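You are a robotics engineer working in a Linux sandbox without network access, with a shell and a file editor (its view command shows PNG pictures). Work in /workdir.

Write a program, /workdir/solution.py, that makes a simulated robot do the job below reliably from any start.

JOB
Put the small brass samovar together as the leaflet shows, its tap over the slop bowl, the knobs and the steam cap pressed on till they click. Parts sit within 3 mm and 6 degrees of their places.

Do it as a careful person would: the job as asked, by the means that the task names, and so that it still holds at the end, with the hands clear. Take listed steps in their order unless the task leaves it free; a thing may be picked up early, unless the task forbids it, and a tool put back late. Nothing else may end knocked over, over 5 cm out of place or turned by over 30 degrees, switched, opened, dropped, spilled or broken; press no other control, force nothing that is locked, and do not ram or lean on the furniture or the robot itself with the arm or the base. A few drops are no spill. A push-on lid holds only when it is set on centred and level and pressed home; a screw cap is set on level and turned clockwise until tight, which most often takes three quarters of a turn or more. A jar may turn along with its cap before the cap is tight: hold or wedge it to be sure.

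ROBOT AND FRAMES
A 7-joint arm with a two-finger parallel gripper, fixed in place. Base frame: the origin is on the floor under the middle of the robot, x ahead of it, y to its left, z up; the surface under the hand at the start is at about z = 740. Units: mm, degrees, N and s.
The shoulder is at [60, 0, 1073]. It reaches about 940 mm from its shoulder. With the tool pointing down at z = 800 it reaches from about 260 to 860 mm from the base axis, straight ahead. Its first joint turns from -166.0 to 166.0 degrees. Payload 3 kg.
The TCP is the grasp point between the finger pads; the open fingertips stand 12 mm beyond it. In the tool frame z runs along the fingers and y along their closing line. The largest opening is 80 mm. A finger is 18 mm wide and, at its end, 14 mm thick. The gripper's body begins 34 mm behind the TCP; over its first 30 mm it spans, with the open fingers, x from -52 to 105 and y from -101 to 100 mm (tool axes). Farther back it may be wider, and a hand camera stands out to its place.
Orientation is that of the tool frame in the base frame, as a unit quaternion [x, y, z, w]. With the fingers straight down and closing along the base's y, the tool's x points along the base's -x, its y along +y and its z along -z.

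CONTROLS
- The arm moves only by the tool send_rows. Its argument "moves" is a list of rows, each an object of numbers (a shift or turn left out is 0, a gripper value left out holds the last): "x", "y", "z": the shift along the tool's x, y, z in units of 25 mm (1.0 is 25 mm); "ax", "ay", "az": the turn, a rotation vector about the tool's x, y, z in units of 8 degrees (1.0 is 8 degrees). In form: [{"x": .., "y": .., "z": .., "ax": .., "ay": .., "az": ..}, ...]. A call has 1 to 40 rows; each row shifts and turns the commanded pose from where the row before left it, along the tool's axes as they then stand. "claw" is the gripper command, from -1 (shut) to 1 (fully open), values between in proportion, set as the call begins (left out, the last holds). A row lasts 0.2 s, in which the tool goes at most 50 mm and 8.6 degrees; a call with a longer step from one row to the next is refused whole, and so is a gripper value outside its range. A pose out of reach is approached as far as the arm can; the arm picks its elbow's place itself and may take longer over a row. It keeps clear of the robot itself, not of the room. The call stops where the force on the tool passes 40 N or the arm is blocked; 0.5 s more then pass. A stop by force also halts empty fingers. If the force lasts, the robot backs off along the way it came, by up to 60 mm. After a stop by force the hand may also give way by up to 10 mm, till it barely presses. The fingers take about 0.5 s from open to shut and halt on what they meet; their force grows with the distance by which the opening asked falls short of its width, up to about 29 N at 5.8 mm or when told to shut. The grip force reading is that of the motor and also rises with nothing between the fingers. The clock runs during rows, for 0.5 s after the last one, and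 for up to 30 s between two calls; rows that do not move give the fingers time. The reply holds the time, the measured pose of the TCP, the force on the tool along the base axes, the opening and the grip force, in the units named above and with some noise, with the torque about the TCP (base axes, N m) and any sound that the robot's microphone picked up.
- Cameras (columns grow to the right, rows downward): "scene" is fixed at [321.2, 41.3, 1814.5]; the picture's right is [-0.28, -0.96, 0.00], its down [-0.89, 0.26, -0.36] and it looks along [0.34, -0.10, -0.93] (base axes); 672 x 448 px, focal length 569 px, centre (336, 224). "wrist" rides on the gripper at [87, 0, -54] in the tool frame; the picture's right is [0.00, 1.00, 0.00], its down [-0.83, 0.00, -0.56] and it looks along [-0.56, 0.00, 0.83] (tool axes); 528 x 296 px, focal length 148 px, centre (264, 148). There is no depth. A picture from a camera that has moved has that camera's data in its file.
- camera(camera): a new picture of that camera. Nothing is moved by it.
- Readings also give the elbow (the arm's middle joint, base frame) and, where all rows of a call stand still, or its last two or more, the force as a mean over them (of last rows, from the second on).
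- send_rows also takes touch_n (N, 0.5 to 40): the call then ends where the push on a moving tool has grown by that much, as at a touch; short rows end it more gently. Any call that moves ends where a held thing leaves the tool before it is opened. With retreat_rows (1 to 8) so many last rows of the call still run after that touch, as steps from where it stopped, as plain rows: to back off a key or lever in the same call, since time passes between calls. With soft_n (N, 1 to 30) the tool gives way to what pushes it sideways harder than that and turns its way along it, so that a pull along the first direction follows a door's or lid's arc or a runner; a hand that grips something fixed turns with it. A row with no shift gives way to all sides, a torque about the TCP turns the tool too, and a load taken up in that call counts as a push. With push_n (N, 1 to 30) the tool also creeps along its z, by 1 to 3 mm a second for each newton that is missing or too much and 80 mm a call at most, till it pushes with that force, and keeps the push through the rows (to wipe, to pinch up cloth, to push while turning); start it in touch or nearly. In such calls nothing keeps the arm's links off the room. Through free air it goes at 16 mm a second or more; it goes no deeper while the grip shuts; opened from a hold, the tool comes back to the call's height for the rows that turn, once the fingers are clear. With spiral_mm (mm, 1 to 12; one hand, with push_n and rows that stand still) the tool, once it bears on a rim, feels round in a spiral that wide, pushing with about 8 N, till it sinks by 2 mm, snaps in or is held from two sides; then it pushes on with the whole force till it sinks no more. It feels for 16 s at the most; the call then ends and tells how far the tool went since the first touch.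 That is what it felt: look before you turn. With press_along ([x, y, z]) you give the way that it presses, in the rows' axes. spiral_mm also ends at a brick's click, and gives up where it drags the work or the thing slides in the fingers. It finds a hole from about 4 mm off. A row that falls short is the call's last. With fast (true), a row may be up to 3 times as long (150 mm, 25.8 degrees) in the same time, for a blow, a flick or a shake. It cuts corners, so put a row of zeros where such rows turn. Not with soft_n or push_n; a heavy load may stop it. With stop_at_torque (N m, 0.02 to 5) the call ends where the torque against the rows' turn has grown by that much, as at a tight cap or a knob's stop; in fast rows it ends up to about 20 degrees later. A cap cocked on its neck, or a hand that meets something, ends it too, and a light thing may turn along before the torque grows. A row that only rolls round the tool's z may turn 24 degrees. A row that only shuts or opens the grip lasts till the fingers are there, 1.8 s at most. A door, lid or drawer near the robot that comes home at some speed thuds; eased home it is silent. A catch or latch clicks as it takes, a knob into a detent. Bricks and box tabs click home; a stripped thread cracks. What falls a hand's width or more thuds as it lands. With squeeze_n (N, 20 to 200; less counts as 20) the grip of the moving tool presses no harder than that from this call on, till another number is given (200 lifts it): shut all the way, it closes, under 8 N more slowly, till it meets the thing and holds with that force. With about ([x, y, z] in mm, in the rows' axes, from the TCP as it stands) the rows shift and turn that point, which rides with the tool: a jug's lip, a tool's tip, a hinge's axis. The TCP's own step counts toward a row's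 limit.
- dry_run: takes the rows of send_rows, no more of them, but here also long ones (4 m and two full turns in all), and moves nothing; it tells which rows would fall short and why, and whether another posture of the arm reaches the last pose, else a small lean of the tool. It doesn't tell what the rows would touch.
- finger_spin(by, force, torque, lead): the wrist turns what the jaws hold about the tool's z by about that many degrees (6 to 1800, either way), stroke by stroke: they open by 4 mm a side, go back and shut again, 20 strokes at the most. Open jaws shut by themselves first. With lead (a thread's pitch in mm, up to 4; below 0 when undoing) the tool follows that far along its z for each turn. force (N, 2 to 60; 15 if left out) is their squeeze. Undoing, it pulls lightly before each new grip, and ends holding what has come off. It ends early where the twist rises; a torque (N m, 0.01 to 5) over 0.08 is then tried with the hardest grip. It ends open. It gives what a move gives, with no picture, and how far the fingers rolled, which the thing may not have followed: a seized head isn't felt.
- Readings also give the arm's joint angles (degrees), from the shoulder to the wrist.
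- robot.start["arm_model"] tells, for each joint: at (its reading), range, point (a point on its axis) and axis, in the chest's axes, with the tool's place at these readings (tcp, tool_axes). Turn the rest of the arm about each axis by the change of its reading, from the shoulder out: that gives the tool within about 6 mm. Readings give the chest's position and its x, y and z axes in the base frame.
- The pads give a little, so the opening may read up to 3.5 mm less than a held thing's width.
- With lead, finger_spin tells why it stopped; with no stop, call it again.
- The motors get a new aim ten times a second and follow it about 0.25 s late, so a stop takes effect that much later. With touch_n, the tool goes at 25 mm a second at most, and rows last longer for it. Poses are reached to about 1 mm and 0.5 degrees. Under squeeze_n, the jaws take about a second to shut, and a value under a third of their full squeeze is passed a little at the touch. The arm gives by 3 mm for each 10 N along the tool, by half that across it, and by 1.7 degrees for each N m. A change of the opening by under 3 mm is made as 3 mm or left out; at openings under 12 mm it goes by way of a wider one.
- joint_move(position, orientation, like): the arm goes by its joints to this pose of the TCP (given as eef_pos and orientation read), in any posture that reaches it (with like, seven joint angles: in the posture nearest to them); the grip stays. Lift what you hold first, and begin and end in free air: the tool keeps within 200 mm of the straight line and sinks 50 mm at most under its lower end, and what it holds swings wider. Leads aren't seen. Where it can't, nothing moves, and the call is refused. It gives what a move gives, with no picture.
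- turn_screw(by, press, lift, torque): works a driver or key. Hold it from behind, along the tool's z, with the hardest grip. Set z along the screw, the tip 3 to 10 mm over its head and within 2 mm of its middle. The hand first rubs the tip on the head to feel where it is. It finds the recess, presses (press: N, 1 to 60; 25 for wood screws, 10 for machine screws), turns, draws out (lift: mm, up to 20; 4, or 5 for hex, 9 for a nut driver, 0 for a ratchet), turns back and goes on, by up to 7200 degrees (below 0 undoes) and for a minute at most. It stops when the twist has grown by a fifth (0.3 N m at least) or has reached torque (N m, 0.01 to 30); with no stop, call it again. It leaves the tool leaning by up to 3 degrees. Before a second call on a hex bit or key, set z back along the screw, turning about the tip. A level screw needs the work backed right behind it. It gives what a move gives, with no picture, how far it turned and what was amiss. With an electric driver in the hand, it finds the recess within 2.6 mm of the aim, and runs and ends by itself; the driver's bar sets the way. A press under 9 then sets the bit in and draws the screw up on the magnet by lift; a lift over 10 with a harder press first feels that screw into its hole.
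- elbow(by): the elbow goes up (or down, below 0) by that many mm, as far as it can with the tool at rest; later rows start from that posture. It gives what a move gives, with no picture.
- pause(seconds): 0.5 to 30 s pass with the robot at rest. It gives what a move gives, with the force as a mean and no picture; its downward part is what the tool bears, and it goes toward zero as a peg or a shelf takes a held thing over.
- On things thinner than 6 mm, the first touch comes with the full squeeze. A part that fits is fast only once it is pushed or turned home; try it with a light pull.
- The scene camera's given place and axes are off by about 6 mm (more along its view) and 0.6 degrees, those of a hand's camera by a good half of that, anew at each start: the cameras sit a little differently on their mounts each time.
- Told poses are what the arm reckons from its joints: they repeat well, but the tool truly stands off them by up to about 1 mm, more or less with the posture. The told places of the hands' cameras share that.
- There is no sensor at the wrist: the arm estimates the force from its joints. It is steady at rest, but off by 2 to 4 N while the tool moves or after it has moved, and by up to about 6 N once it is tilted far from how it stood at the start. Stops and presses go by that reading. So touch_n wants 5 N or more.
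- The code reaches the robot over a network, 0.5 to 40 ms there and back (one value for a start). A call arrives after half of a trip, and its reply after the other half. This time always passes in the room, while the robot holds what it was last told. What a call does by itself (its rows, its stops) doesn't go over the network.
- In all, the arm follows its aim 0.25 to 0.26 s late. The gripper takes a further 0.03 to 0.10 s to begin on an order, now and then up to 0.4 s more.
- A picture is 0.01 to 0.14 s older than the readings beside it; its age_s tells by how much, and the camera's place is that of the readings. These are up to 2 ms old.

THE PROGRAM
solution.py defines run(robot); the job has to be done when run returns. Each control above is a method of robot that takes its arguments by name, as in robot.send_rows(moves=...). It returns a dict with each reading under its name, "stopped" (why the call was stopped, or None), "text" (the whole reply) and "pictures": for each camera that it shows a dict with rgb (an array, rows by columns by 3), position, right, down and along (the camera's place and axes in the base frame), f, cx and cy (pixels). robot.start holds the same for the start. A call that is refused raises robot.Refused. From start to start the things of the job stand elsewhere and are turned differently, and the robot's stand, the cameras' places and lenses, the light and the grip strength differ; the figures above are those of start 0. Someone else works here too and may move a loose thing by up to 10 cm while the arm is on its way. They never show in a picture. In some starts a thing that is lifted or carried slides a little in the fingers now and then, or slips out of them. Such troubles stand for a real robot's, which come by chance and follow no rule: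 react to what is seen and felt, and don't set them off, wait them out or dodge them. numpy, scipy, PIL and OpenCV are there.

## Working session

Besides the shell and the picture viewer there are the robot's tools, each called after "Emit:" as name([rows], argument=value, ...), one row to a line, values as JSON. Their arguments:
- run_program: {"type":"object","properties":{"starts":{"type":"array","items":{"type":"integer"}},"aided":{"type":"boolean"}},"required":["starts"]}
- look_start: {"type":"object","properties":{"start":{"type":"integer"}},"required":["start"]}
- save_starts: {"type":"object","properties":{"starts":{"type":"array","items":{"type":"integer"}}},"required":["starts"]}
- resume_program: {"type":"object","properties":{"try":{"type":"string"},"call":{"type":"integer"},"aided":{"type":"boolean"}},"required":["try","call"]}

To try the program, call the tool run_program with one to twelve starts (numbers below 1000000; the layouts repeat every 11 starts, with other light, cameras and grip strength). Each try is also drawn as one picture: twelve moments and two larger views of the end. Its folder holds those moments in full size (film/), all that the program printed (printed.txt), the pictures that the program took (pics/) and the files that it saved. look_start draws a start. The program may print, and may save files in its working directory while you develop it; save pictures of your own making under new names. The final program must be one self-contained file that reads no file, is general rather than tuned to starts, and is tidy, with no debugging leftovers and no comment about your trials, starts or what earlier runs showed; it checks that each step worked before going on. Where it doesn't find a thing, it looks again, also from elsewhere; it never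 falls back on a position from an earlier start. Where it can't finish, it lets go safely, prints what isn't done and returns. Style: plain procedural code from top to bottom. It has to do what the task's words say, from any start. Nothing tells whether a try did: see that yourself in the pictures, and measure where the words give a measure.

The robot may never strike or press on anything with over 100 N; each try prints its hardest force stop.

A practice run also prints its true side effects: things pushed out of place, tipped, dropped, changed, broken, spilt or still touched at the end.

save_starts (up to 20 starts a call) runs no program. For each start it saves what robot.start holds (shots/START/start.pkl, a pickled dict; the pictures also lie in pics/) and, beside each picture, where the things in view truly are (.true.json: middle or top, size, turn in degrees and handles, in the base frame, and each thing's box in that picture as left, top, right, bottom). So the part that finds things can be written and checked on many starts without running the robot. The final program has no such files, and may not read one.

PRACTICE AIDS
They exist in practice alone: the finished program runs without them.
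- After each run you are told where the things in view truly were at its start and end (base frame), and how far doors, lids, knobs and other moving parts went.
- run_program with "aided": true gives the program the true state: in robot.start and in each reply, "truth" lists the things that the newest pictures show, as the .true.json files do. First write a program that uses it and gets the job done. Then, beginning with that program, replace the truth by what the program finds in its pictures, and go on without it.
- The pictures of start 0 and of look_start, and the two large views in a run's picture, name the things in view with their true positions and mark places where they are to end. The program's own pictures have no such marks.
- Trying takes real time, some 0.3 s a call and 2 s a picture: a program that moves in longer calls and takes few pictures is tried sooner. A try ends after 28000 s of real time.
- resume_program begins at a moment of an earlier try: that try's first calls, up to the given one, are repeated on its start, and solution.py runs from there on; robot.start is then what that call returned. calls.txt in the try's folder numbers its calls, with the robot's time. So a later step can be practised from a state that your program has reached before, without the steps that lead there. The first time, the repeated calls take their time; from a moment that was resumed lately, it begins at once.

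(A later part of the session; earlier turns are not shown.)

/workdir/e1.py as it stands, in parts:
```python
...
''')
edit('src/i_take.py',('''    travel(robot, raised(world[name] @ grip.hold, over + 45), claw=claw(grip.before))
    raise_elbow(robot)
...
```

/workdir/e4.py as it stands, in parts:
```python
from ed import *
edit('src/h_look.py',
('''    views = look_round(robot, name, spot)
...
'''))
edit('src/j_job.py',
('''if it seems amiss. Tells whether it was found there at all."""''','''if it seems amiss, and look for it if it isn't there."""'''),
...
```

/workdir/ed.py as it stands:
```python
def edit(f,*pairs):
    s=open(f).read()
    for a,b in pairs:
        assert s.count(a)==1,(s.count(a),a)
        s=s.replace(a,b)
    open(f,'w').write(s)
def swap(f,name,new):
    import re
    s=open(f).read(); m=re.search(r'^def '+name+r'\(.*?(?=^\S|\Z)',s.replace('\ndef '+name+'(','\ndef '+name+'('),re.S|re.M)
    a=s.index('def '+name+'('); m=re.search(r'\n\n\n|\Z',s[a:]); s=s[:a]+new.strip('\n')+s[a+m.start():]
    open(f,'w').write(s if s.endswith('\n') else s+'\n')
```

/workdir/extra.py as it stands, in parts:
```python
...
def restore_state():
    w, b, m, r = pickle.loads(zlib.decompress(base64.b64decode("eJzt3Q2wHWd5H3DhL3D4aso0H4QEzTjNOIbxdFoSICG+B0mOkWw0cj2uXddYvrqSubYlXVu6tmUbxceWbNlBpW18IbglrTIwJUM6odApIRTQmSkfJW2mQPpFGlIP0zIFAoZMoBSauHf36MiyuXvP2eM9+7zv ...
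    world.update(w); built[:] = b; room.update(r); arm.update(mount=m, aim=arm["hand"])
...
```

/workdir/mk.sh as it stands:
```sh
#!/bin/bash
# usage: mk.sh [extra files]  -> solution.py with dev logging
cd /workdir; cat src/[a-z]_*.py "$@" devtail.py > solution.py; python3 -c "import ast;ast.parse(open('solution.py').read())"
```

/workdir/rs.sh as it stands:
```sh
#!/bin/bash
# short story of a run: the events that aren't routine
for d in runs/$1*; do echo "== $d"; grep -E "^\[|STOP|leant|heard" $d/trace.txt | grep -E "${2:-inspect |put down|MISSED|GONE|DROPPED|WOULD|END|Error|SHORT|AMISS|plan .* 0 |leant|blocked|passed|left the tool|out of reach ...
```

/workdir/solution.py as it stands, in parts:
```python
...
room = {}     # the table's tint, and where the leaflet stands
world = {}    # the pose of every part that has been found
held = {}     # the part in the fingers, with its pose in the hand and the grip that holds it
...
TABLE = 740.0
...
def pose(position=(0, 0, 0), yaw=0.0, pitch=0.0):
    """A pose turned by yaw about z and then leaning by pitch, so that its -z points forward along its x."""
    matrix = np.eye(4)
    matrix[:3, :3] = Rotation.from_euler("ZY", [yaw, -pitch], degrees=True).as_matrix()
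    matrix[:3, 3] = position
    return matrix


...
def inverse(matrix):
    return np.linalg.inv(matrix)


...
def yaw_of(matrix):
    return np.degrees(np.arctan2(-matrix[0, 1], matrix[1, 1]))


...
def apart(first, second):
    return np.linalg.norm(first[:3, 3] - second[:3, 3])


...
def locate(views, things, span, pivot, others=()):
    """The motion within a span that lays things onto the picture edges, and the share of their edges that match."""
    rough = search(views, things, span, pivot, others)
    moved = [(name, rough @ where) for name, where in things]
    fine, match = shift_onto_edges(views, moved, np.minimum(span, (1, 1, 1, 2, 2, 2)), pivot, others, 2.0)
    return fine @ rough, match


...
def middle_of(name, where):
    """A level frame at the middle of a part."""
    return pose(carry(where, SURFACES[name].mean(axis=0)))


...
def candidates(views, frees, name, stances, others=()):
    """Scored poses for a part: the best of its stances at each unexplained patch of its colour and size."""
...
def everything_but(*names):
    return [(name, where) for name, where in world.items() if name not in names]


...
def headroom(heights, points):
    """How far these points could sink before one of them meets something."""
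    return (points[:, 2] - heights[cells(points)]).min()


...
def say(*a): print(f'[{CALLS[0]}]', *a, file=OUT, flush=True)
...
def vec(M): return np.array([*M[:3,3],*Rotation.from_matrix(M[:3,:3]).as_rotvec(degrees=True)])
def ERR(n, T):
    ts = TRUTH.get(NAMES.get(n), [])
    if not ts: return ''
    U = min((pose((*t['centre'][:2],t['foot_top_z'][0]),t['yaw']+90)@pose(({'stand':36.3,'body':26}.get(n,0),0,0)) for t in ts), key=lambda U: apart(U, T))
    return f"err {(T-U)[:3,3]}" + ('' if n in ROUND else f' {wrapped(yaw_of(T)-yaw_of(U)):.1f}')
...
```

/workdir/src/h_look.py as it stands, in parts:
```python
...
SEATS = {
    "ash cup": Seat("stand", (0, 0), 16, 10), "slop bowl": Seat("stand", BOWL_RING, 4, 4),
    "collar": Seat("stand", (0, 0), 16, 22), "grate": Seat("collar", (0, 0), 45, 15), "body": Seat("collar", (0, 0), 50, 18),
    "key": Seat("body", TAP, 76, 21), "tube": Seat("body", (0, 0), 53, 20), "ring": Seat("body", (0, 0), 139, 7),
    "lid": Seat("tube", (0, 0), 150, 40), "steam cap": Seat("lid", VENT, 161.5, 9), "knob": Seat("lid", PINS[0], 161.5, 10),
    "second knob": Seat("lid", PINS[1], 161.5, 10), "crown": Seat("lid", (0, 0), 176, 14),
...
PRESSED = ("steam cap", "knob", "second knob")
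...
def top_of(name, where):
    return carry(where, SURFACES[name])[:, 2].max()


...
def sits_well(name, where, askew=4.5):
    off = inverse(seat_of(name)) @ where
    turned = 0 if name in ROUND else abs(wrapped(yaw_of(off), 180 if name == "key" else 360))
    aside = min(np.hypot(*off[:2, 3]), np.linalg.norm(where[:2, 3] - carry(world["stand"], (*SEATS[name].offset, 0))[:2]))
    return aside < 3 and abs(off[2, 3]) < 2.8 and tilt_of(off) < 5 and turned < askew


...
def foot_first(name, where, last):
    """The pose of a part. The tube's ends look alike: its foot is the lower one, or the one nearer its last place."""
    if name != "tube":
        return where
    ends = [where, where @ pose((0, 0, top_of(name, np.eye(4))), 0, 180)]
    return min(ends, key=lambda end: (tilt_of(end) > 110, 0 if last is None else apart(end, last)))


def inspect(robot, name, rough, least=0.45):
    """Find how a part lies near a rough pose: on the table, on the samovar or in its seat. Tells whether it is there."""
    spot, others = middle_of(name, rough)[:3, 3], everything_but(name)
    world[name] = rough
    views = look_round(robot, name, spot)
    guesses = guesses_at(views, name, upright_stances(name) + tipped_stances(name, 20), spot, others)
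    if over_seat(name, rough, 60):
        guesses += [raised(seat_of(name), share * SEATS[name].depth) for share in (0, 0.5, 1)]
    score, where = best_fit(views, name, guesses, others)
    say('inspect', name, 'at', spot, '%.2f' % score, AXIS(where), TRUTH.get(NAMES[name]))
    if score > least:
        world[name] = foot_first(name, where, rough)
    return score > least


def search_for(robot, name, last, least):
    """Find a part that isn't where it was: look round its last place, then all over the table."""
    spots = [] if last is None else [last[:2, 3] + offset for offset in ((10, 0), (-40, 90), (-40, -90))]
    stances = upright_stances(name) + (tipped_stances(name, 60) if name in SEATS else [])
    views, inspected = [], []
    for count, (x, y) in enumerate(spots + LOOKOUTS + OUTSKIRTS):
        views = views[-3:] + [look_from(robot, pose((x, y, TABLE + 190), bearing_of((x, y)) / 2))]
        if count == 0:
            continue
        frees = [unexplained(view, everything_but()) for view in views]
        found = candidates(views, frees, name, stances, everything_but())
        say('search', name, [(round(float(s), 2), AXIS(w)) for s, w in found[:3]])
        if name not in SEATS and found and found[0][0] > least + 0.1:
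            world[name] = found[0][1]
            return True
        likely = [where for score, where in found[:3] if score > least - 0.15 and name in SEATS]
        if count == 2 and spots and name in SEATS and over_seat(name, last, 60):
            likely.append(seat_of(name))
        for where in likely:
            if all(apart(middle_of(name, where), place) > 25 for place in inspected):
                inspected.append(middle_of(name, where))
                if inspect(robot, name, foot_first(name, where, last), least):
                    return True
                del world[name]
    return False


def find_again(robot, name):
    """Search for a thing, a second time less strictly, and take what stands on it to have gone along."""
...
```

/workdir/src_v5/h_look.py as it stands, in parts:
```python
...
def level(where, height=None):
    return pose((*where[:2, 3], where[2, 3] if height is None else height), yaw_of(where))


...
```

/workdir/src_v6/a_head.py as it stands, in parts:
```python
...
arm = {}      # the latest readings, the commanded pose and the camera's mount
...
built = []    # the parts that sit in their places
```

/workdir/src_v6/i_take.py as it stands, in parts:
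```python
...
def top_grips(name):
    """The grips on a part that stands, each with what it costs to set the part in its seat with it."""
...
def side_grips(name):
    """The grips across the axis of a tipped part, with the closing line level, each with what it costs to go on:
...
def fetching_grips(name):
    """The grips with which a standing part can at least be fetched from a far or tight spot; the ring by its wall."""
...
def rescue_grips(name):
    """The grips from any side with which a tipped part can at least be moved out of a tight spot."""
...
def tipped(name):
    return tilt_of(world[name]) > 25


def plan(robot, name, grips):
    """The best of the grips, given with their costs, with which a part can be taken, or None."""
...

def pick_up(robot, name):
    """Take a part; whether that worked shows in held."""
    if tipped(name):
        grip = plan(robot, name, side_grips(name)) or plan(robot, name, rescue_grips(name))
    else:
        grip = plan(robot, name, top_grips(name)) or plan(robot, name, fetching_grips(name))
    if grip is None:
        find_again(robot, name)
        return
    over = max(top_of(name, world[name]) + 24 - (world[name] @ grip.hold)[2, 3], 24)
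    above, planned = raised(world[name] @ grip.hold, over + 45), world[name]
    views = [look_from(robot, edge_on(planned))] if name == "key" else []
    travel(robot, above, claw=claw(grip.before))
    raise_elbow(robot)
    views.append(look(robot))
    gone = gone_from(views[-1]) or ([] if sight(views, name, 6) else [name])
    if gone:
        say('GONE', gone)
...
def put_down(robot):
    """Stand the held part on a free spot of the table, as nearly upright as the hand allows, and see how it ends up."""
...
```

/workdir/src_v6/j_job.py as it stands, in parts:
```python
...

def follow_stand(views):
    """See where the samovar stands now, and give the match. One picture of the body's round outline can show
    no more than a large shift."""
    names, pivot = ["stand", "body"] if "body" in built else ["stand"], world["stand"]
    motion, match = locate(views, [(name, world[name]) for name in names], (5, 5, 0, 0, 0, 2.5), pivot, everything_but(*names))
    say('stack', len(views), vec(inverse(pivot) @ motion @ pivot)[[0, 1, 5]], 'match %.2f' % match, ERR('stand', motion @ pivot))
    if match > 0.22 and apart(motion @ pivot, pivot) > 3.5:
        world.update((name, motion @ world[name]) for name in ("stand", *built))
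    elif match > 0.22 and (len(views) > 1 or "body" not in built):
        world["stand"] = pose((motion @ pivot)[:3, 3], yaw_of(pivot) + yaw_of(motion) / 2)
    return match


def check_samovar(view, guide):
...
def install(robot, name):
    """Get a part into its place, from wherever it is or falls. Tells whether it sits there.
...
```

```bash
cd /workdir && grep -E '^\[' runs/036_start35/trace.txt | grep -E 'stack|review|AMISS|placed slop|survey' | cut -c1-150 | head -40; for r in runs/036_*; do echo $r; grep -E '^\[' $r/trace.txt | grep -E 'review slop|placed slop' | cut -c1-150; done
```

```text
[13] survey [-2.5  0.9  3.1 -0.3  0.3  0.2] []
[49] stack 1 [-0.1  0.7  0.8] match 0.42 err [-0.4  0.3  0. ] -0.1
[67] stack 1 [0.2 0.1 0.6] match 0.37 err [-0.2  0.3  0. ] 0.1
[74] placed slop bowl [0.2 0.8 0.  0.  0.  0.2] match 0.37 err [ 0.3 -0.1  0. ]
[86] stack 1 [-0.1  0.1  0.2] match 0.50 err [-0.3  0.4  0. ] -0.1
[106] stack 1 [-0.  -0.   0.1] match 0.52 err [-0.3  0.4  0. ] -0.1
[124] stack 1 [-0.6 -0.3  0.2] match 0.51 err [-0.9 -0.9  0. ] 0.1
[148] stack 1 [ 0.   0.4 -0.2] match 0.38 err [-0.8 -0.6  0. ] -0.2
[168] stack 1 [ 0.4 -0.2 -0.3] match 0.39 err [-0.5 -1.2  0. ] -0.3
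[187] stack 1 [ 0.2 -0.2 -0.4] match 0.34 err [-0.7 -1.2  0. ] -0.5
[208] stack 1 [-0.9  0.3  0.5] match 0.31 err [-1.7 -0.6  0. ] 0.4
[226] stack 1 [-0.2  0.1  0.1] match 0.33 err [-1.  -0.8  0. ] 0.1
[246] stack 1 [-0.3  0.2  0.7] match 0.58 err [-1.1 -0.7  0. ] 0.7
[272] stack 1 [-0.1 -0.5  0.3] match 0.28 err [-0.9 -1.5  0. ] 0.2
[298] stack 1 [0.3 1.3 0.2] match 0.34 err [-0.5  0.3  0. ] 0.1
[323] stack 4 [-0.3  0.2  1.1] match 0.32 err [-1.1 -0.8  0. ] 1.1
[323] review key [   0.    -0.9    0.    -0.    -0.  -175.9] match 0.34 err [0.2 0.2 0. ] -178.4
[330] stack 3 [-0.6  0.4  1. ] match 0.36 err [-1.8 -0.4  0. ] 1.5
[330] review lid [-0.7 -1.1 -0.   0.   0.  -3.2] match 0.28 err [-0.5  0.  -0. ] -0.2
[341] stack 1 [-0.8  0.1  0.7] match 0.38 err [-2.6 -0.3  0. ] 1.7
[360] stack 1 [-0.7  0.5  1.1] match 0.31 err [-2.4  0.1  0. ] 2.1
[379] stack 1 [-1.   0.3  0.4] match 0.38 err [-2.8 -0.   0. ] 1.4
[399] stack 1 [-0.5  0.1  0.7] match 0.38 err [-2.2 -0.2  0. ] 1.7
[413] stack 3 [-0.1  0.3  0.5] match 0.30 err [-1.8 -0.1  0. ] 1.5
[413] review slop bowl [ 1.8  3.1  0.   0.   0.  -1.3] match 0.42 err [0.2 0.1 0. ]
[420] AMISS slop bowl
[669] stack 4 [-0.3 -0.1  0.9] match 0.31 err [-2.1 -0.2  0. ] 2.1
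[669] review key [   0.2   -1.     0.    -0.    -0.  -176. ] match 0.32 err [0.4 0.1 0. ] -178.5
[676] stack 3 [1.5 0.3 0.2] match 0.31 err [-0.6  0.1  0. ] 1.9
[676] review teapot [-0.7 -0.8  0.   0.   0.  -1.6] match 0.26 err [-0.4 -0.2  0. ] 0.3
[683] stack 3 [ 1.8  0.2 -0. ] match 0.30 err [1.2 0.3 0. ] 1.8
[683] review china lid [ 0.6 -0.8  0.   0.   0.  29.1] match 0.33 err [1.2 0.2 0. ]
runs/036_start28
[71] placed slop bowl [-0.4  1.2  0.   0.   0.  14.9] match 0.37 err [-2.6  0.4  0. ]
[422] review slop bowl [ 1.1  0.6  0.   0.   0.  15. ] match 0.56 err [-0.3  0.1  0. ]
runs/036_start35
[74] placed slop bowl [0.2 0.8 0.  0.  0.  0.2] match 0.37 err [ 0.3 -0.1  0. ]
[413] review slop bowl [ 1.8  3.1  0.   0.   0.  -1.3] match 0.42 err [0.2 0.1 0. ]
runs/036_start36
[49] placed slop bowl [-0.8  0.4  0.   0.   0.  -0.2] match 0.40 err [-1.1  1.4  0. ]
[392] review slop bowl [ 1.  -0.6  0.   0.   0.  -0.2] match 0.37 err [-1.   0.9  0. ]
runs/036_start37
[49] placed slop bowl [-0.1 -0.7  0.   0.   0.   0.3] match 0.50 err [0.6 0.8 0. ]
[372] review slop bowl [-1.3 -1.3  0.   0.   0.   0.8] match 0.37 err [0.6 0.2 0. ]
runs/036_start38
[49] placed slop bowl [-0.5 -0.2  0.   0.   0.  45.2] match 0.42 err [0.5 0.8 0. ]
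[369] review slop bowl [ 0.5  0.5  0.   0.   0.  45.4] match 0.43 err [0.4 0.6 0. ]
runs/036_start39
[49] placed slop bowl [ -0.6   0.2   0.    0.    0.  -15.1] match 0.39 err [-0. -1.  0.]
[368] review slop bowl [  0.9   0.5   0.    0.    0.  -15.4] match 0.54 err [-0.2 -1.   0. ]
runs/036_start40
[49] placed slop bowl [ -0.5   1.    0.    0.    0.  -14.9] match 0.45 err [-0.7  0.3  0. ]
[365] review slop bowl [  1.8   0.8   0.    0.    0.  -14.5] match 0.56 err [-0.2  0.1  0. ]
runs/036_start41
[75] placed slop bowl [  0.2  -0.3   0.    0.    0.  -14.8] match 0.37 err [-0.3 -0.7  0. ]
runs/036_start42
[68] placed slop bowl [ 0.2 -0.7  0.   0.   0.  30.3] match 0.40 err [-0.1 -0.5  0. ]
[393] review slop bowl [ 2.2 -0.2 -2.7  0.3  0.3 30.4] match 0.57 err [ 0.2 -0.3 -2.7]
runs/036_start43
[49] placed slop bowl [ -0.2  -0.1   0.    0.    0.  -14.9] match 0.46 err [-0.  -0.6  0. ]
[374] review slop bowl [  0.1  -0.9   0.    0.    0.  -15.3] match 0.52 err [ 0.5 -0.9  0. ]
```

```bash
cd /workdir && for r in runs/035_* runs/036_*; do echo $r $(grep -E '^\[' $r/trace.txt | grep -E 'stack [34]' | sed -E 's/^\[[0-9]+\] stack //; s/match //; s/ +/ /g; s/\[ /[/g' | tr '\n' '|' | cut -c1-260); done
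```

```text
runs/035_start28 4 [-0.1 -0.2 -0. ] 0.34 err [-1. -0.1 0. ] -0.2|3 [0.8 -0.2 -0.1] 0.39 err [-0.2 -0.3 0. ] -0.2|3 [0.5 -0.2 -0.3] 0.35 err [0.2 -0.6 0. ] -0.5|4 [0.7 -0.2 -0. ] 0.33 err [0.9 -0.9 0. ] -0.4|3 [0.9 -0.5 -0.2] 0.35 err [1.8 -1.4 0. ] -0.6|3 [1. -0.5 -0.4] 0.32 e
runs/035_start29 4 [0.3 -0.3 0.1] 0.36 err [0.5 0.7 0. ] -0.3|3 [-0.2 -0.2 -0.2] 0.33 err [0.3 0.6 0. ] -0.5|3 [0.1 0.4 -0.1] 0.36 err [0.4 1. 0. ] -0.5|4 [0.1 -0.2 -0.2] 0.34 err [0.5 0.8 0. ] -0.7|3 [-0.6 0.2 -0.1] 0.33 err [-0.1 1. 0. ] -0.7|3 [-0.5 0.4 0.2] 0.36 err [-0.7
runs/035_start30 4 [-0.3 0.1 0.1] 0.41 err [-0.8 0.1 0. ] 0.2|3 [0.5 -0.3 -0.2] 0.43 err [-0.3 -0.2 0. ] -0.1|3 [-0.4 -0.4 -0. ] 0.44 err [-0.7 -0.5 0. ] -0.0|4 [-0.2 -0.1 -0.1] 0.43 err [-0.9 -0.7 0. ] -0.1|3 [0.3 -0.3 -0.4] 0.44 err [-0.6 -1. 0. ] -0.4|3 [-0.2 -0.2 -0. ] 0.4
runs/035_start31 4 [-0.6 0.4 0.1] 0.40 err [-0.9 -0.7 0. ] 0.3|3 [-0. 0.5 0.3] 0.38 err [-1. -0.3 0. ] 0.5|3 [-0.3 0.3 0.3] 0.35 err [-1.2 0. 0. ] 0.6|4 [-0.2 0.4 0.3] 0.34 err [-1.4 0.4 0. ] 0.8|3 [0.1 0.4 0.4] 0.35 err [-1.4 0.8 0. ] 1.0|3 [-0.5 0.3 0.4] 0.33 err [-1.9 1. 0.
runs/035_start32 4 [0.2 0.1 0.2] 0.35 err [-0.4 1. 0. ] 0.1|3 [0. 0.5 0.4] 0.33 err [-0.4 1.6 0. ] 0.4|3 [-0.1 0.2 0.2] 0.35 err [-0.5 1.8 0. ] 0.5|4 [-0.2 0. -0.1] 0.34 err [-0.8 1.8 0. ] 0.2|3 [-0. 0.6 0.3] 0.34 err [-0.8 2.5 0. ] 0.6|3 [-0.2 0.3 0.3] 0.35 err [-1. 2.8 0. ]
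runs/035_start33 4 [-0.5 0.2 0.2] 0.36 err [0.4 0.5 0. ] 0.0|3 [0.2 0. -0.1] 0.43 err [0.7 0.5 0. ] -0.2|3 [-1. 0.4 0.1] 0.38 err [-0.2 1. 0. ] -0.1|4 [-0.1 0.1 0.2] 0.38 err [-0.2 1.2 0. ] 0.2|3 [0.5 0.5 0.1] 0.37 err [0.4 1.5 0. ] 0.1|3 [0.4 0.1 0.3] 0.36 err [0.8 1.6 0. ] 0
runs/035_start34 4 [0.5 -0.4 0.2] 0.29 err [-0.9 -0.5 0. ] -0.7|3 [-0.2 0.1 -0.2] 0.24 err [-1.1 -0.5 0. ] -0.9|3 [-0.1 0.1 0.6] 0.25 err [-1.2 -0.4 0. ] -0.2|4 [-0.2 -0.3 0.3] 0.24 err [-1.3 -0.7 0. ] -0.2|3 [0.2 -0.6 0.1] 0.24 err [-1. -1.3 0. ] -0.2|3 [-0.2 0.4 0.7] 0.23 er
runs/035_start35 4 [0.1 0.2 -0.1] 0.36 err [-0.9 0.3 0. ] -0.2|3 [0. 1.1 0.1] 0.34 err [-0.8 1.4 0. ] -0.0|3 [-0.2 0.5 0.5] 0.34 err [-0.9 1.9 0. ] 0.4|4 [-0.3 0.1 0.4] 0.33 err [-1.2 2. 0. ] 0.5|3 [-0.3 -0.1 0.1] 0.32 err [-1.5 1.9 0. ] 0.4|3 [0.1 0.4 0.3] 0.33 err [-1.4 2.3
runs/036_start28 4 [0.1 0.1 0.1] 0.36 err [-0.9 0. 0. ] -0.1|3 [0.5 -0.2 -0.2] 0.37 err [-0.4 -0.2 0. ] -0.3|3 [-0.3 0.1 0. ] 0.36 err [-0.7 -0.1 0. ] -0.2|4 [0.5 -0.1 0.1] 0.37 err [-0.2 -0.2 0. ] -0.2|3 [0.5 -0.4 -0.2] 0.39 err [0.3 -0.7 0. ] -0.4|3 [0.7 -0.2 0.1] 0.37 err [
runs/036_start35 4 [-0.3 0.2 1.1] 0.32 err [-1.1 -0.8 0. ] 1.1|3 [-0.6 0.4 1. ] 0.36 err [-1.8 -0.4 0. ] 1.5|3 [-0.1 0.3 0.5] 0.30 err [-1.8 -0.1 0. ] 1.5|4 [-0.3 -0.1 0.9] 0.31 err [-2.1 -0.2 0. ] 2.1|3 [1.5 0.3 0.2] 0.31 err [-0.6 0.1 0. ] 1.9|3 [1.8 0.2 -0. ] 0.30 err [1.2
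runs/036_start36 4 [0.2 -0.1 -0.3] 0.30 err [-1.4 -0. 0. ] -0.3|3 [-0.6 0.7 -0.1] 0.26 err [-2. 0.6 0. ] -0.3|3 [-0.4 0.2 0.3] 0.27 err [-2.3 0.9 0. ] 0.1|4 [0.4 -0.6 -0.3] 0.30 err [-2. 0.3 0. ] -0.3|3 [0.3 -0.6 -0.3] 0.25 err [-1.6 -0.4 0. ] -0.6|3 [0.2 -1. -0.3] 0.32 err [-
runs/036_start37 4 [0.4 -0.1 -0.3] 0.30 err [-0.1 0.5 0. ] -0.2|3 [1.6 -0.2 -0.4] 0.30 err [1.5 0.3 0. ] -0.4|3 [0.2 -0.4 -0.2] 0.29 err [1.7 -0. 0. ] -0.4|4 [-0. -1.4 -0.3] 0.28 err [1.7 -1.5 0. ] -0.6|3 [0.1 -0.5 -0.6] 0.27 err [1.8 -2. 0. ] -1.0|3 [-0.4 -0.5 -0.4] 0.27 err
runs/036_start38 4 [-0.5 -0.4 -0.2] 0.35 err [-1.4 -0.4 0. ] -0.6|3 [-0.1 -0.4 -0.3] 0.32 err [-1.5 -0.7 0. ] -0.9|3 [0. -0.1 -0.3] 0.33 err [-1.5 -0.8 0. ] -1.0|4 [0. -0.3 -0.2] 0.32 err [-1.4 -1.1 0. ] -1.0|3 [-0.1 -0.5 -0.3] 0.33 err [-1.5 -1.6 0. ] -1.2|3 [0.2 -0.6 -0.3] 0
runs/036_start39 4 [-0.2 -0.1 0.3] 0.38 err [-1.2 -1.5 0. ] 0.2|3 [0.1 0.1 0.4] 0.36 err [-1.1 -1.4 0. ] 0.4|3 [-0.1 0.4 0.2] 0.37 err [-1.2 -1.1 0. ] 0.5|4 [0. -0. 0.2] 0.34 err [-1.2 -1.1 0. ] 0.5|3 [0.4 0. 0.5] 0.32 err [-0.8 -1.1 0. ] 0.9|3 [-0.1 0.1 0.3] 0.31 err [-0.9 -1
runs/036_start40 4 [-0.3 -0.3 -0.1] 0.38 err [-0.5 -0.2 0. ] -0.1|3 [-0.3 -0.5 -0.3] 0.35 err [-0.7 -0.7 0. ] -0.2|3 [-0.5 -0.2 -0.3] 0.36 err [-1.3 -0.9 0. ] -0.4|4 [-0.7 -0.3 -0.1] 0.32 err [-2. -1.2 0. ] -0.4|3 [0.6 -0.3 -0.5] 0.34 err [-1.3 -1.5 0. ] -0.8|3 [-0.1 -0.2 -0.3
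runs/036_start41
runs/036_start42 4 [-0.5 0. -0.1] 0.33 err [-0.6 -0.4 0. ] 0.2|3 [-0.8 -0. -0.3] 0.32 err [-1.4 -0.5 0. ] -0.0|3 [-0. 0.2 0. ] 0.32 err [-1.4 -0.4 0. ] 0.1|4 [-0.5 -0.1 0. ] 0.31 err [-1.9 -0.5 0. ] 0.1|3 [-0.3 0.1 -0.2] 0.31 err [-2.2 -0.4 0. ] -0.1|3 [0.6 -0.4 -0.5] 0.32 err
runs/036_start43 4 [-0.1 0.1 0. ] 0.41 err [0.2 -0.4 0. ] -0.1|3 [0.3 0.4 -0.2] 0.39 err [0.4 0. 0. ] -0.3|3 [-0.2 0.2 0.6] 0.40 err [0.2 0.3 0. ] 0.4|4 [-0.3 0.3 0.4] 0.40 err [-0.1 0.5 0. ] 0.5|3 [-0.4 0.2 0.4] 0.41 err [-0.5 0.7 0. ] 0.8|3 [-0.3 0.3 0.3] 0.41 err [-0.8 1.1
```

```bash
cd /workdir && cat ed.py | head -30 && python3 - <<'EOF'
from ed import *
swap('src/j_job.py','follow_stand','''def follow_stand(views):
    """See where the samovar stands now, and give the match. Once the body hides the stand, the pictures can show
    no more than a clear shift, or from several sides a clear turn."""
    names, pivot = ["stand", "body"] if "body" in built else ["stand"], world["stand"]
    motion, match = locate(views, [(name, world[name]) for name in names], (5, 5, 0, 0, 0, 2.5), pivot, everything_but(*names))
    say('stack', len(views), vec(inverse(pivot) @ motion @ pivot)[[0, 1, 5]], 'match %.2f' % match, ERR('stand', motion @ pivot))
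    shift = apart(motion @ pivot, pivot)
    if match > 0.22 and (shift > 3.5 or len(views) > 1 and max(shift, abs(yaw_of(motion))) > 2.2):
        world.update((name, motion @ world[name]) for name in ("stand", *built))
    elif match > 0.22 and "body" not in built:
        world["stand"] = pose((motion @ pivot)[:3, 3], yaw_of(pivot) + yaw_of(motion) / 2)
    return match
''')
edit('src/h_look.py',
("return aside < 3 and abs(off[2, 3]) < 2.8 and","return aside < (4 if name == \"slop bowl\" else 3) and -4 < off[2, 3] < 2.8 and"),
('''def inspect(robot, name, rough, least=0.45):''','''def on_leaflet(name, where):
    """Whether a pose lies behind the leaflet's face, so that what was seen there is one of its drawings."""
    return headroom(room["backdrop"], middle_of(name, where)[None, :3, 3]) < -25


def inspect(robot, name, rough, least=0.45):'''),
('''    if score > least:
        world[name] = foot_first(name, where, rough)
    return score > least
''','''    if score < least or on_leaflet(name, where):
        return False
    world[name] = foot_first(name, where, rough)
    return True
'''),
('''        found = candidates(views, frees, name, stances, everything_but())
''','''        found = [entry for entry in candidates(views, frees, name, stances, everything_but()) if not on_leaflet(name, entry[1])]
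'''))
edit('src/i_take.py',
('''def pick_up(robot, name):
    """Take a part; whether that worked shows in held."""
    if tipped(name):
        grip = plan(robot, name, side_grips(name)) or plan(robot, name, rescue_grips(name))
    else:
        grip = plan(robot, name, top_grips(name)) or plan(robot, name, fetching_grips(name))
    if grip is None:
        find_again(robot, name)
        return
''','''def choose_grip(robot, name, for_seat=True):
    """The grip with which a part is best taken, for its seat or just to be moved, or None."""
    kinds = (side_grips, rescue_grips) if tipped(name) else (top_grips, fetching_grips) if for_seat else (fetching_grips,)
    return next(filter(None, (plan(robot, name, grips(name)) for grips in kinds)), None)


def pick_up(robot, name, grip):
    """Take a part; whether that worked shows in held."""
'''))
open('src/i_take.py','a').write('''def make_room(robot, name):
    """Move the loose part that is most in the way of another one to a free spot. Tells whether there is such a part."""
    gaps = {other: apart(level(where, 0), level(world[name], 0)) - (top_of(other, where) - TABLE)
            for other, where in everything_but(name, "key", *built) if other in SEATS}
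    for other in sorted((other for other in gaps if gaps[other] < 90), key=gaps.get):
        grip = choose_grip(robot, other, for_seat=False)
        if grip:
            say('MAKE ROOM', other, 'for', name)
            pick_up(robot, other, grip)
            if held:
                put_down(robot)
            return True
    return False


''')
edit('src/j_job.py',
('''        pick_up(robot, name)
        if held and (astray''','''        grip = choose_grip(robot, name)
        if grip:
            pick_up(robot, name, grip)
        elif not find_again(robot, name) or not (choose_grip(robot, name) or make_room(robot, name)):
            return name in world and name not in PRESSED and sits_well(name, world[name])
        if held and (astray'''))
EOF
tail -30 src/i_take.py; ./mk.sh; python3 -c "import ast;ast.parse(open('solution.py').read())"; cat mkres.py b1.py; grep -n 'picture' runs/036_start41*/trace.txt | sed -n 36,46p | cut -c1-150
```

```text
def edit(f,*pairs):
    s=open(f).read()
    for a,b in pairs:
        assert s.count(a)==1,(s.count(a),a)
        s=s.replace(a,b)
    open(f,'w').write(s)
def swap(f,name,new):
    import re
    s=open(f).read(); m=re.search(r'^def '+name+r'\(.*?(?=^\S|\Z)',s.replace('\ndef '+name+'(','\ndef '+name+'('),re.S|re.M)
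    a=s.index('def '+name+'('); m=re.search(r'\n\n\n|\Z',s[a:]); s=s[:a]+new.strip('\n')+s[a+m.start():]
    open(f,'w').write(s if s.endswith('\n') else s+'\n')
    if goal is not None:
        travel(robot, raised(goal, 20), step=20.0)
        if held and check_hold(look(robot)):
            goal = raised(goal, TABLE - carry(goal @ held["pose"], SURFACES[name])[:, 2].min())
    if held:
        move(robot, at_height(arm["aim"], TABLE + 12) if goal is None else raised(goal, -1.5), step=2.5, touch_n=6)
    if held:
        let_go(robot)
        travel(robot, pose((*world[name][:2, 3], top_of(name, world[name]) + 80), yaw_of(arm["hand"])), claw=1.0)
        if inspect(robot, name, world[name]):
            return
    set_fingers(robot, 80)
    find_again(robot, name)


def make_room(robot, name):
    """Move the loose part that is most in the way of another one to a free spot. Tells whether there is such a part."""
    gaps = {other: apart(level(where, 0), level(world[name], 0)) - (top_of(other, where) - TABLE)
            for other, where in everything_but(name, "key", *built) if other in SEATS}
    for other in sorted((other for other in gaps if gaps[other] < 90), key=gaps.get):
        grip = choose_grip(robot, other, for_seat=False)
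        if grip:
            say('MAKE ROOM', other, 'for', name)
            pick_up(robot, other, grip)
            if held:
                put_down(robot)
            return True
    return False


"""usage: mkres.py RUN CALL body.py -> extra.py that restores the state at that (picture) call and defines assemble()"""
import sys,pickle,base64,zlib,glob
run,call=sys.argv[1],int(sys.argv[2])
d=glob.glob(f'/workdir/runs/{run}*')[0]; L=pickle.load(open(d+'/log.pkl','rb')); room=pickle.load(open(d+'/room.pkl','rb'))
p=min((p for p in L if p['call']>=call),key=lambda p:p['call'])
blob=base64.b64encode(zlib.compress(pickle.dumps((p['world'],p['built'],p['mount'],room)))).decode()
open('/workdir/extra.py','w').write(f'''
import pickle, zlib, base64
def restore_state():
    w, b, m, r = pickle.loads(zlib.decompress(base64.b64decode("{blob}")))
    world.update(w); built[:] = b; room.update(r); arm.update(mount=m, aim=arm["hand"])
'''+open(sys.argv[3]).read())
print('state of call',p['call'],p['built'])
def wiggle(robot, radius, preload, turns=2):
    centre = raised(arm["aim"], -preload)
    circle = [pose((radius * np.cos(a), radius * np.sin(a), 0)) @ centre for a in np.arange(6 * turns) * np.pi / 3]
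    move(robot, centre, *circle, centre, step=3.0)

def assemble(robot):
    restore_state()
    name = "second knob"; seat = SEATS[name]; arm["clicked"] = False
    pick_up(robot, name)
    spin = pose(yaw=held["grip"].spin)
    for radius, preload in ((1.2, 2.0), (0.8, 2.5), (1.6, 1.5)):
      for dx, dy in [(0, 0), (1.2, 0), (-1.2, 0), (0, 1.2), (0, -1.2), (2.2, 0)]:
        hover = raised(seat_of(name) @ spin @ inverse(held["pose"]), seat.depth + 14)
        if np.linalg.norm((hover - arm["hand"])[:2, 3]) > 12:
            move(robot, *route(hover), step=20.0, halts=False); raise_elbow(robot)
        else:
            move(robot, at_height(arm["aim"], hover[2, 3]), hover, step=6.0)
        if not held: return
        view, aside = look(robot), level(hover)[:3, :3] @ (dx, dy, 0)
        check_hold(view); check_samovar(view, "lid")
        goal = pose(aside) @ seat_of(name) @ spin @ inverse(held["pose"])
        move(robot, raised(goal, 17), step=4.0); correct_aim(0.7); move(robot, raised(goal, 12), step=4.0)
        move(robot, raised(goal, 4), step=2.0, touch_n=8)
        h0, f0 = arm["hand"][2, 3] - goal[2, 3], arm["push"]
        if h0 > 6.5:
            wiggle(robot, radius, preload)
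        say('EXP', (radius, preload), (dx, dy), 'h %.1f F %.1f -> h %.1f F %.1f' % (h0, f0, arm["hand"][2, 3] - goal[2, 3], arm["push"]))
    held.clear()
167:   [115] picture 35 assemble/install/put_in_place/find_again/<genexpr>/search_for/inspect/look_round/look_from
170:   [118] picture 36 assemble/install/put_in_place/find_again/<genexpr>/search_for/inspect/look_round/look_from
176:   [120] picture 37 assemble/install/pick_up/find_again/<genexpr>/search_for/look_from
178:   [122] picture 38 assemble/install/pick_up/find_again/<genexpr>/search_for/look_from
182:   [125] picture 39 assemble/install/pick_up/find_again/<genexpr>/search_for/inspect/look_round/look_from
184:   [127] picture 40 assemble/install/pick_up/find_again/<genexpr>/search_for/inspect/look_round/look_from
186:   [129] picture 41 assemble/install/pick_up/find_again/<genexpr>/search_for/inspect/look_round/look_from
192:   [131] picture 42 assemble/install/pick_up/find_again/<genexpr>/search_for/look_from
194:   [133] picture 43 assemble/install/pick_up/find_again/<genexpr>/search_for/look_from
198:   [136] picture 44 assemble/install/pick_up/find_again/<genexpr>/search_for/inspect/look_round/look_from
200:   [138] picture 45 assemble/install/pick_up/find_again/<genexpr>/search_for/inspect/look_round/look_from
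```

```bash
cd /workdir && python3 - <<'EOF'
from ed import *
edit('src/j_job.py',
('''        elif not find_again(robot, name) or not (choose_grip(robot, name) or make_room(robot, name)):
            return name in world and name not in PRESSED and sits_well(name, world[name])
''','''        else:
            out_of_grasp += 1
            if not (make_room(robot, name) if out_of_grasp > 1 else find_again(robot, name)):
                return False
'''),
('''    arm["clicked"] = False
    for attempt in range(12):''','''    arm["clicked"], out_of_grasp = False, 0
    for attempt in range(14):'''))
EOF
cat > b2.py <<'EOF'
def assemble(robot):
    restore_state()
    for name in SEATS:
        if name in built: continue
        if not install(robot, name):
            return
        built.append(name)
        if name == "tube": return
EOF
python3 mkres.py 036_start41 120 b2.py && ./mk.sh extra.py; ls -d runs/036_start41*; sed -n 116,122p runs/036_start41/calls.txt | cut -c1-100
```

```text
state of call 120 ['ash cup', 'slop bowl', 'collar']
runs/036_start41
116 212.6 s send_rows
117 213.7 s elbow
118 213.8 s camera
119 223.4 s send_rows
120 223.5 s camera
121 226.3 s send_rows
122 226.3 s camera
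```

Emit:
resume_program(try="036_start41", call=119, aided=true)

```text
start 41: the program ran to its end; ended at 483 s after 128 calls; force stops 0; side effects: none; picture: runs/037_start41/film.png
truly, at the start (base frame, mm): samovar stand middle [719.0, 13.0, 753.0], turned -89.0 degrees; slop bowl middle [539.0, 113.0, 753.0], turned -84.0 degrees; ash cup middle [526.0, 233.0, 751.0], turned -70.0 degrees; draught collar middle [606.0, 319.0, 762.0], turned -62.0 degrees; fire grate middle [707.0, 448.0, 751.0], turned -62.0 degrees; samovar body middle [771.0, 222.0, 788.0], turned -109.0 degrees; fire tube middle [696.0, 371.0, 808.0], turned -110.0 degrees; tap key middle [525.0, -20.0, 772.0], turned -94.0 degrees; rim ring middle [842.0, -151.0, 748.0], turned -63.0 degrees; brass lid middle [815.0, -335.0, 753.0], turned -56.0 degrees; samovar crown middle [676.0, -108.0, 760.0], turned -82.0 degrees; flowered teapot middle [664.0, -251.0, 768.0], turned -104.0 degrees; leaf sieve middle [658.0, -362.0, 760.0], turned -83.0 degrees; china lid middle [487.0, -298.0, 754.0], turned -96.0 degrees; lid knob middle [575.0, -165.0, 751.0], turned -59.0 degrees; lid knob middle [575.0, -275.0, 751.0], turned -112.0 degrees
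truly, at the end (base frame, mm): samovar stand middle [719.0, 13.0, 753.0], turned -89.0 degrees; slop bowl middle [651.0, 12.0, 757.0], turned -98.0 degrees; draught collar middle [754.0, 14.0, 778.0], turned -91.0 degrees; samovar body middle [728.0, 12.0, 838.0], turned -89.0 degrees; fire tube middle [755.0, 13.0, 861.0], turned -137.0 degrees; tap key middle [670.0, 11.0, 842.0], turned -88.0 degrees; rim ring middle [842.0, -151.0, 748.0], turned -63.0 degrees; brass lid middle [815.0, -335.0, 753.0], turned -56.0 degrees; samovar crown middle [676.0, -108.0, 760.0], turned -82.0 degrees; flowered teapot middle [664.0, -251.0, 768.0], turned -104.0 degrees; leaf sieve middle [658.0, -362.0, 760.0], turned -83.0 degrees; china lid middle [487.0, -298.0, 754.0], turned -96.0 degrees; lid knob middle [575.0, -165.0, 751.0], turned -59.0 degrees; lid knob middle [575.0, -275.0, 751.0], turned -112.0 degrees; steam cap middle [503.0, -222.0, 749.0], turned -105.0 degrees; key block middle [525.0, -20.0, 753.0], turned -94.0 degrees
Not done: ring, lid, steam cap, knob, second knob, crown, teapot, sieve, china lid
```

```bash
cd /workdir && W=150 ./rs.sh 037_start41 'inspect |put down|MISSED|GONE|DROPPED|WOULD|END|Error|SHORT|AMISS|RESEAT|TILTED|MAKE|blocked|passed|out of reach|plan |gripped' | grep -v elbow | head -40; ./mk.sh
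```

```text
== runs/037_start41
[14] inspect grate at [713.6 442.1 744.1] 0.85 [714.1 442.3 740. ] t0 d0 TRUE [715.0, 443.0, 752.0] t0
[14] plan grate 0 []
[14] plan grate 0 []
[24] inspect grate at [714.1 442.2 744.1] 0.87 [714.3 442.3 740. ] t0 d0 TRUE [715.0, 443.0, 752.0] t0
[24] plan grate 0 []
[24] plan grate 0 []
[24] plan tube 443 [('0.00', '[695.7 370.7 868. ] yaw 30 tilt 0', None, 37.8)]
[24] MAKE ROOM tube for grate
[32] gripped tube 37.2 match 0.36 [-0.4 0.6 -0.2 -0.2 -0.2 0.1] err [-0.8 -0.1 0. ]
[33] put down tube ('[560. 360. 868.3] yaw 30 tilt 0', 'tilt 0')
[46] inspect tube at [559.9 359.9 808.2] 0.75 [559.5 359.4 740. ] t0 d0 TRUE [560.0, 360.0, 808.0] t0
[46] plan grate 96 [('0.85', '[714.3 442.3 760.6] yaw 30 tilt 4', 330, 11.3)]
[54] gripped grate 10.9 match 0.47 [0.4 -0. -0.3 -0. -0.1 0.1] err [0.3 0.2 0. ]
[66] plan body 226 [('0.05', '[795. 213. 831.] yaw -4 tilt 0', 0, 73.8)]
[74] gripped body 75.0 match 0.22 [0.4 0.2 -0.2 -0. 0.1 0.2] err [-1.2 -0.6 -0. ] -0.0
[84] plan key 23 [('0.00', '[526.1 -20.4 789. ] yaw -0 tilt 0', 0, 26.7)]
[88] plan key 23 [('0.00', '[524.6 -20.4 789. ] yaw -4 tilt 0', 180, 26.7)]
[98] gripped key 26.6 match 0.44 [-0.4 -0.5 -0.8 0. -0.1 -0.1] err [-0.5 -0.9 0. ] 179.9
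[108] plan tube 337 [('0.00', '[559.5 359.4 868. ] yaw 30 tilt 0', 330, 37.8)]
[116] gripped tube 37.0 match 0.30 [0.1 -0. 0.2 -0.1 -0.1 0.1] err [-1. -0.6 0. ]
[128] END built 7 pictures 41 cpu 27
```

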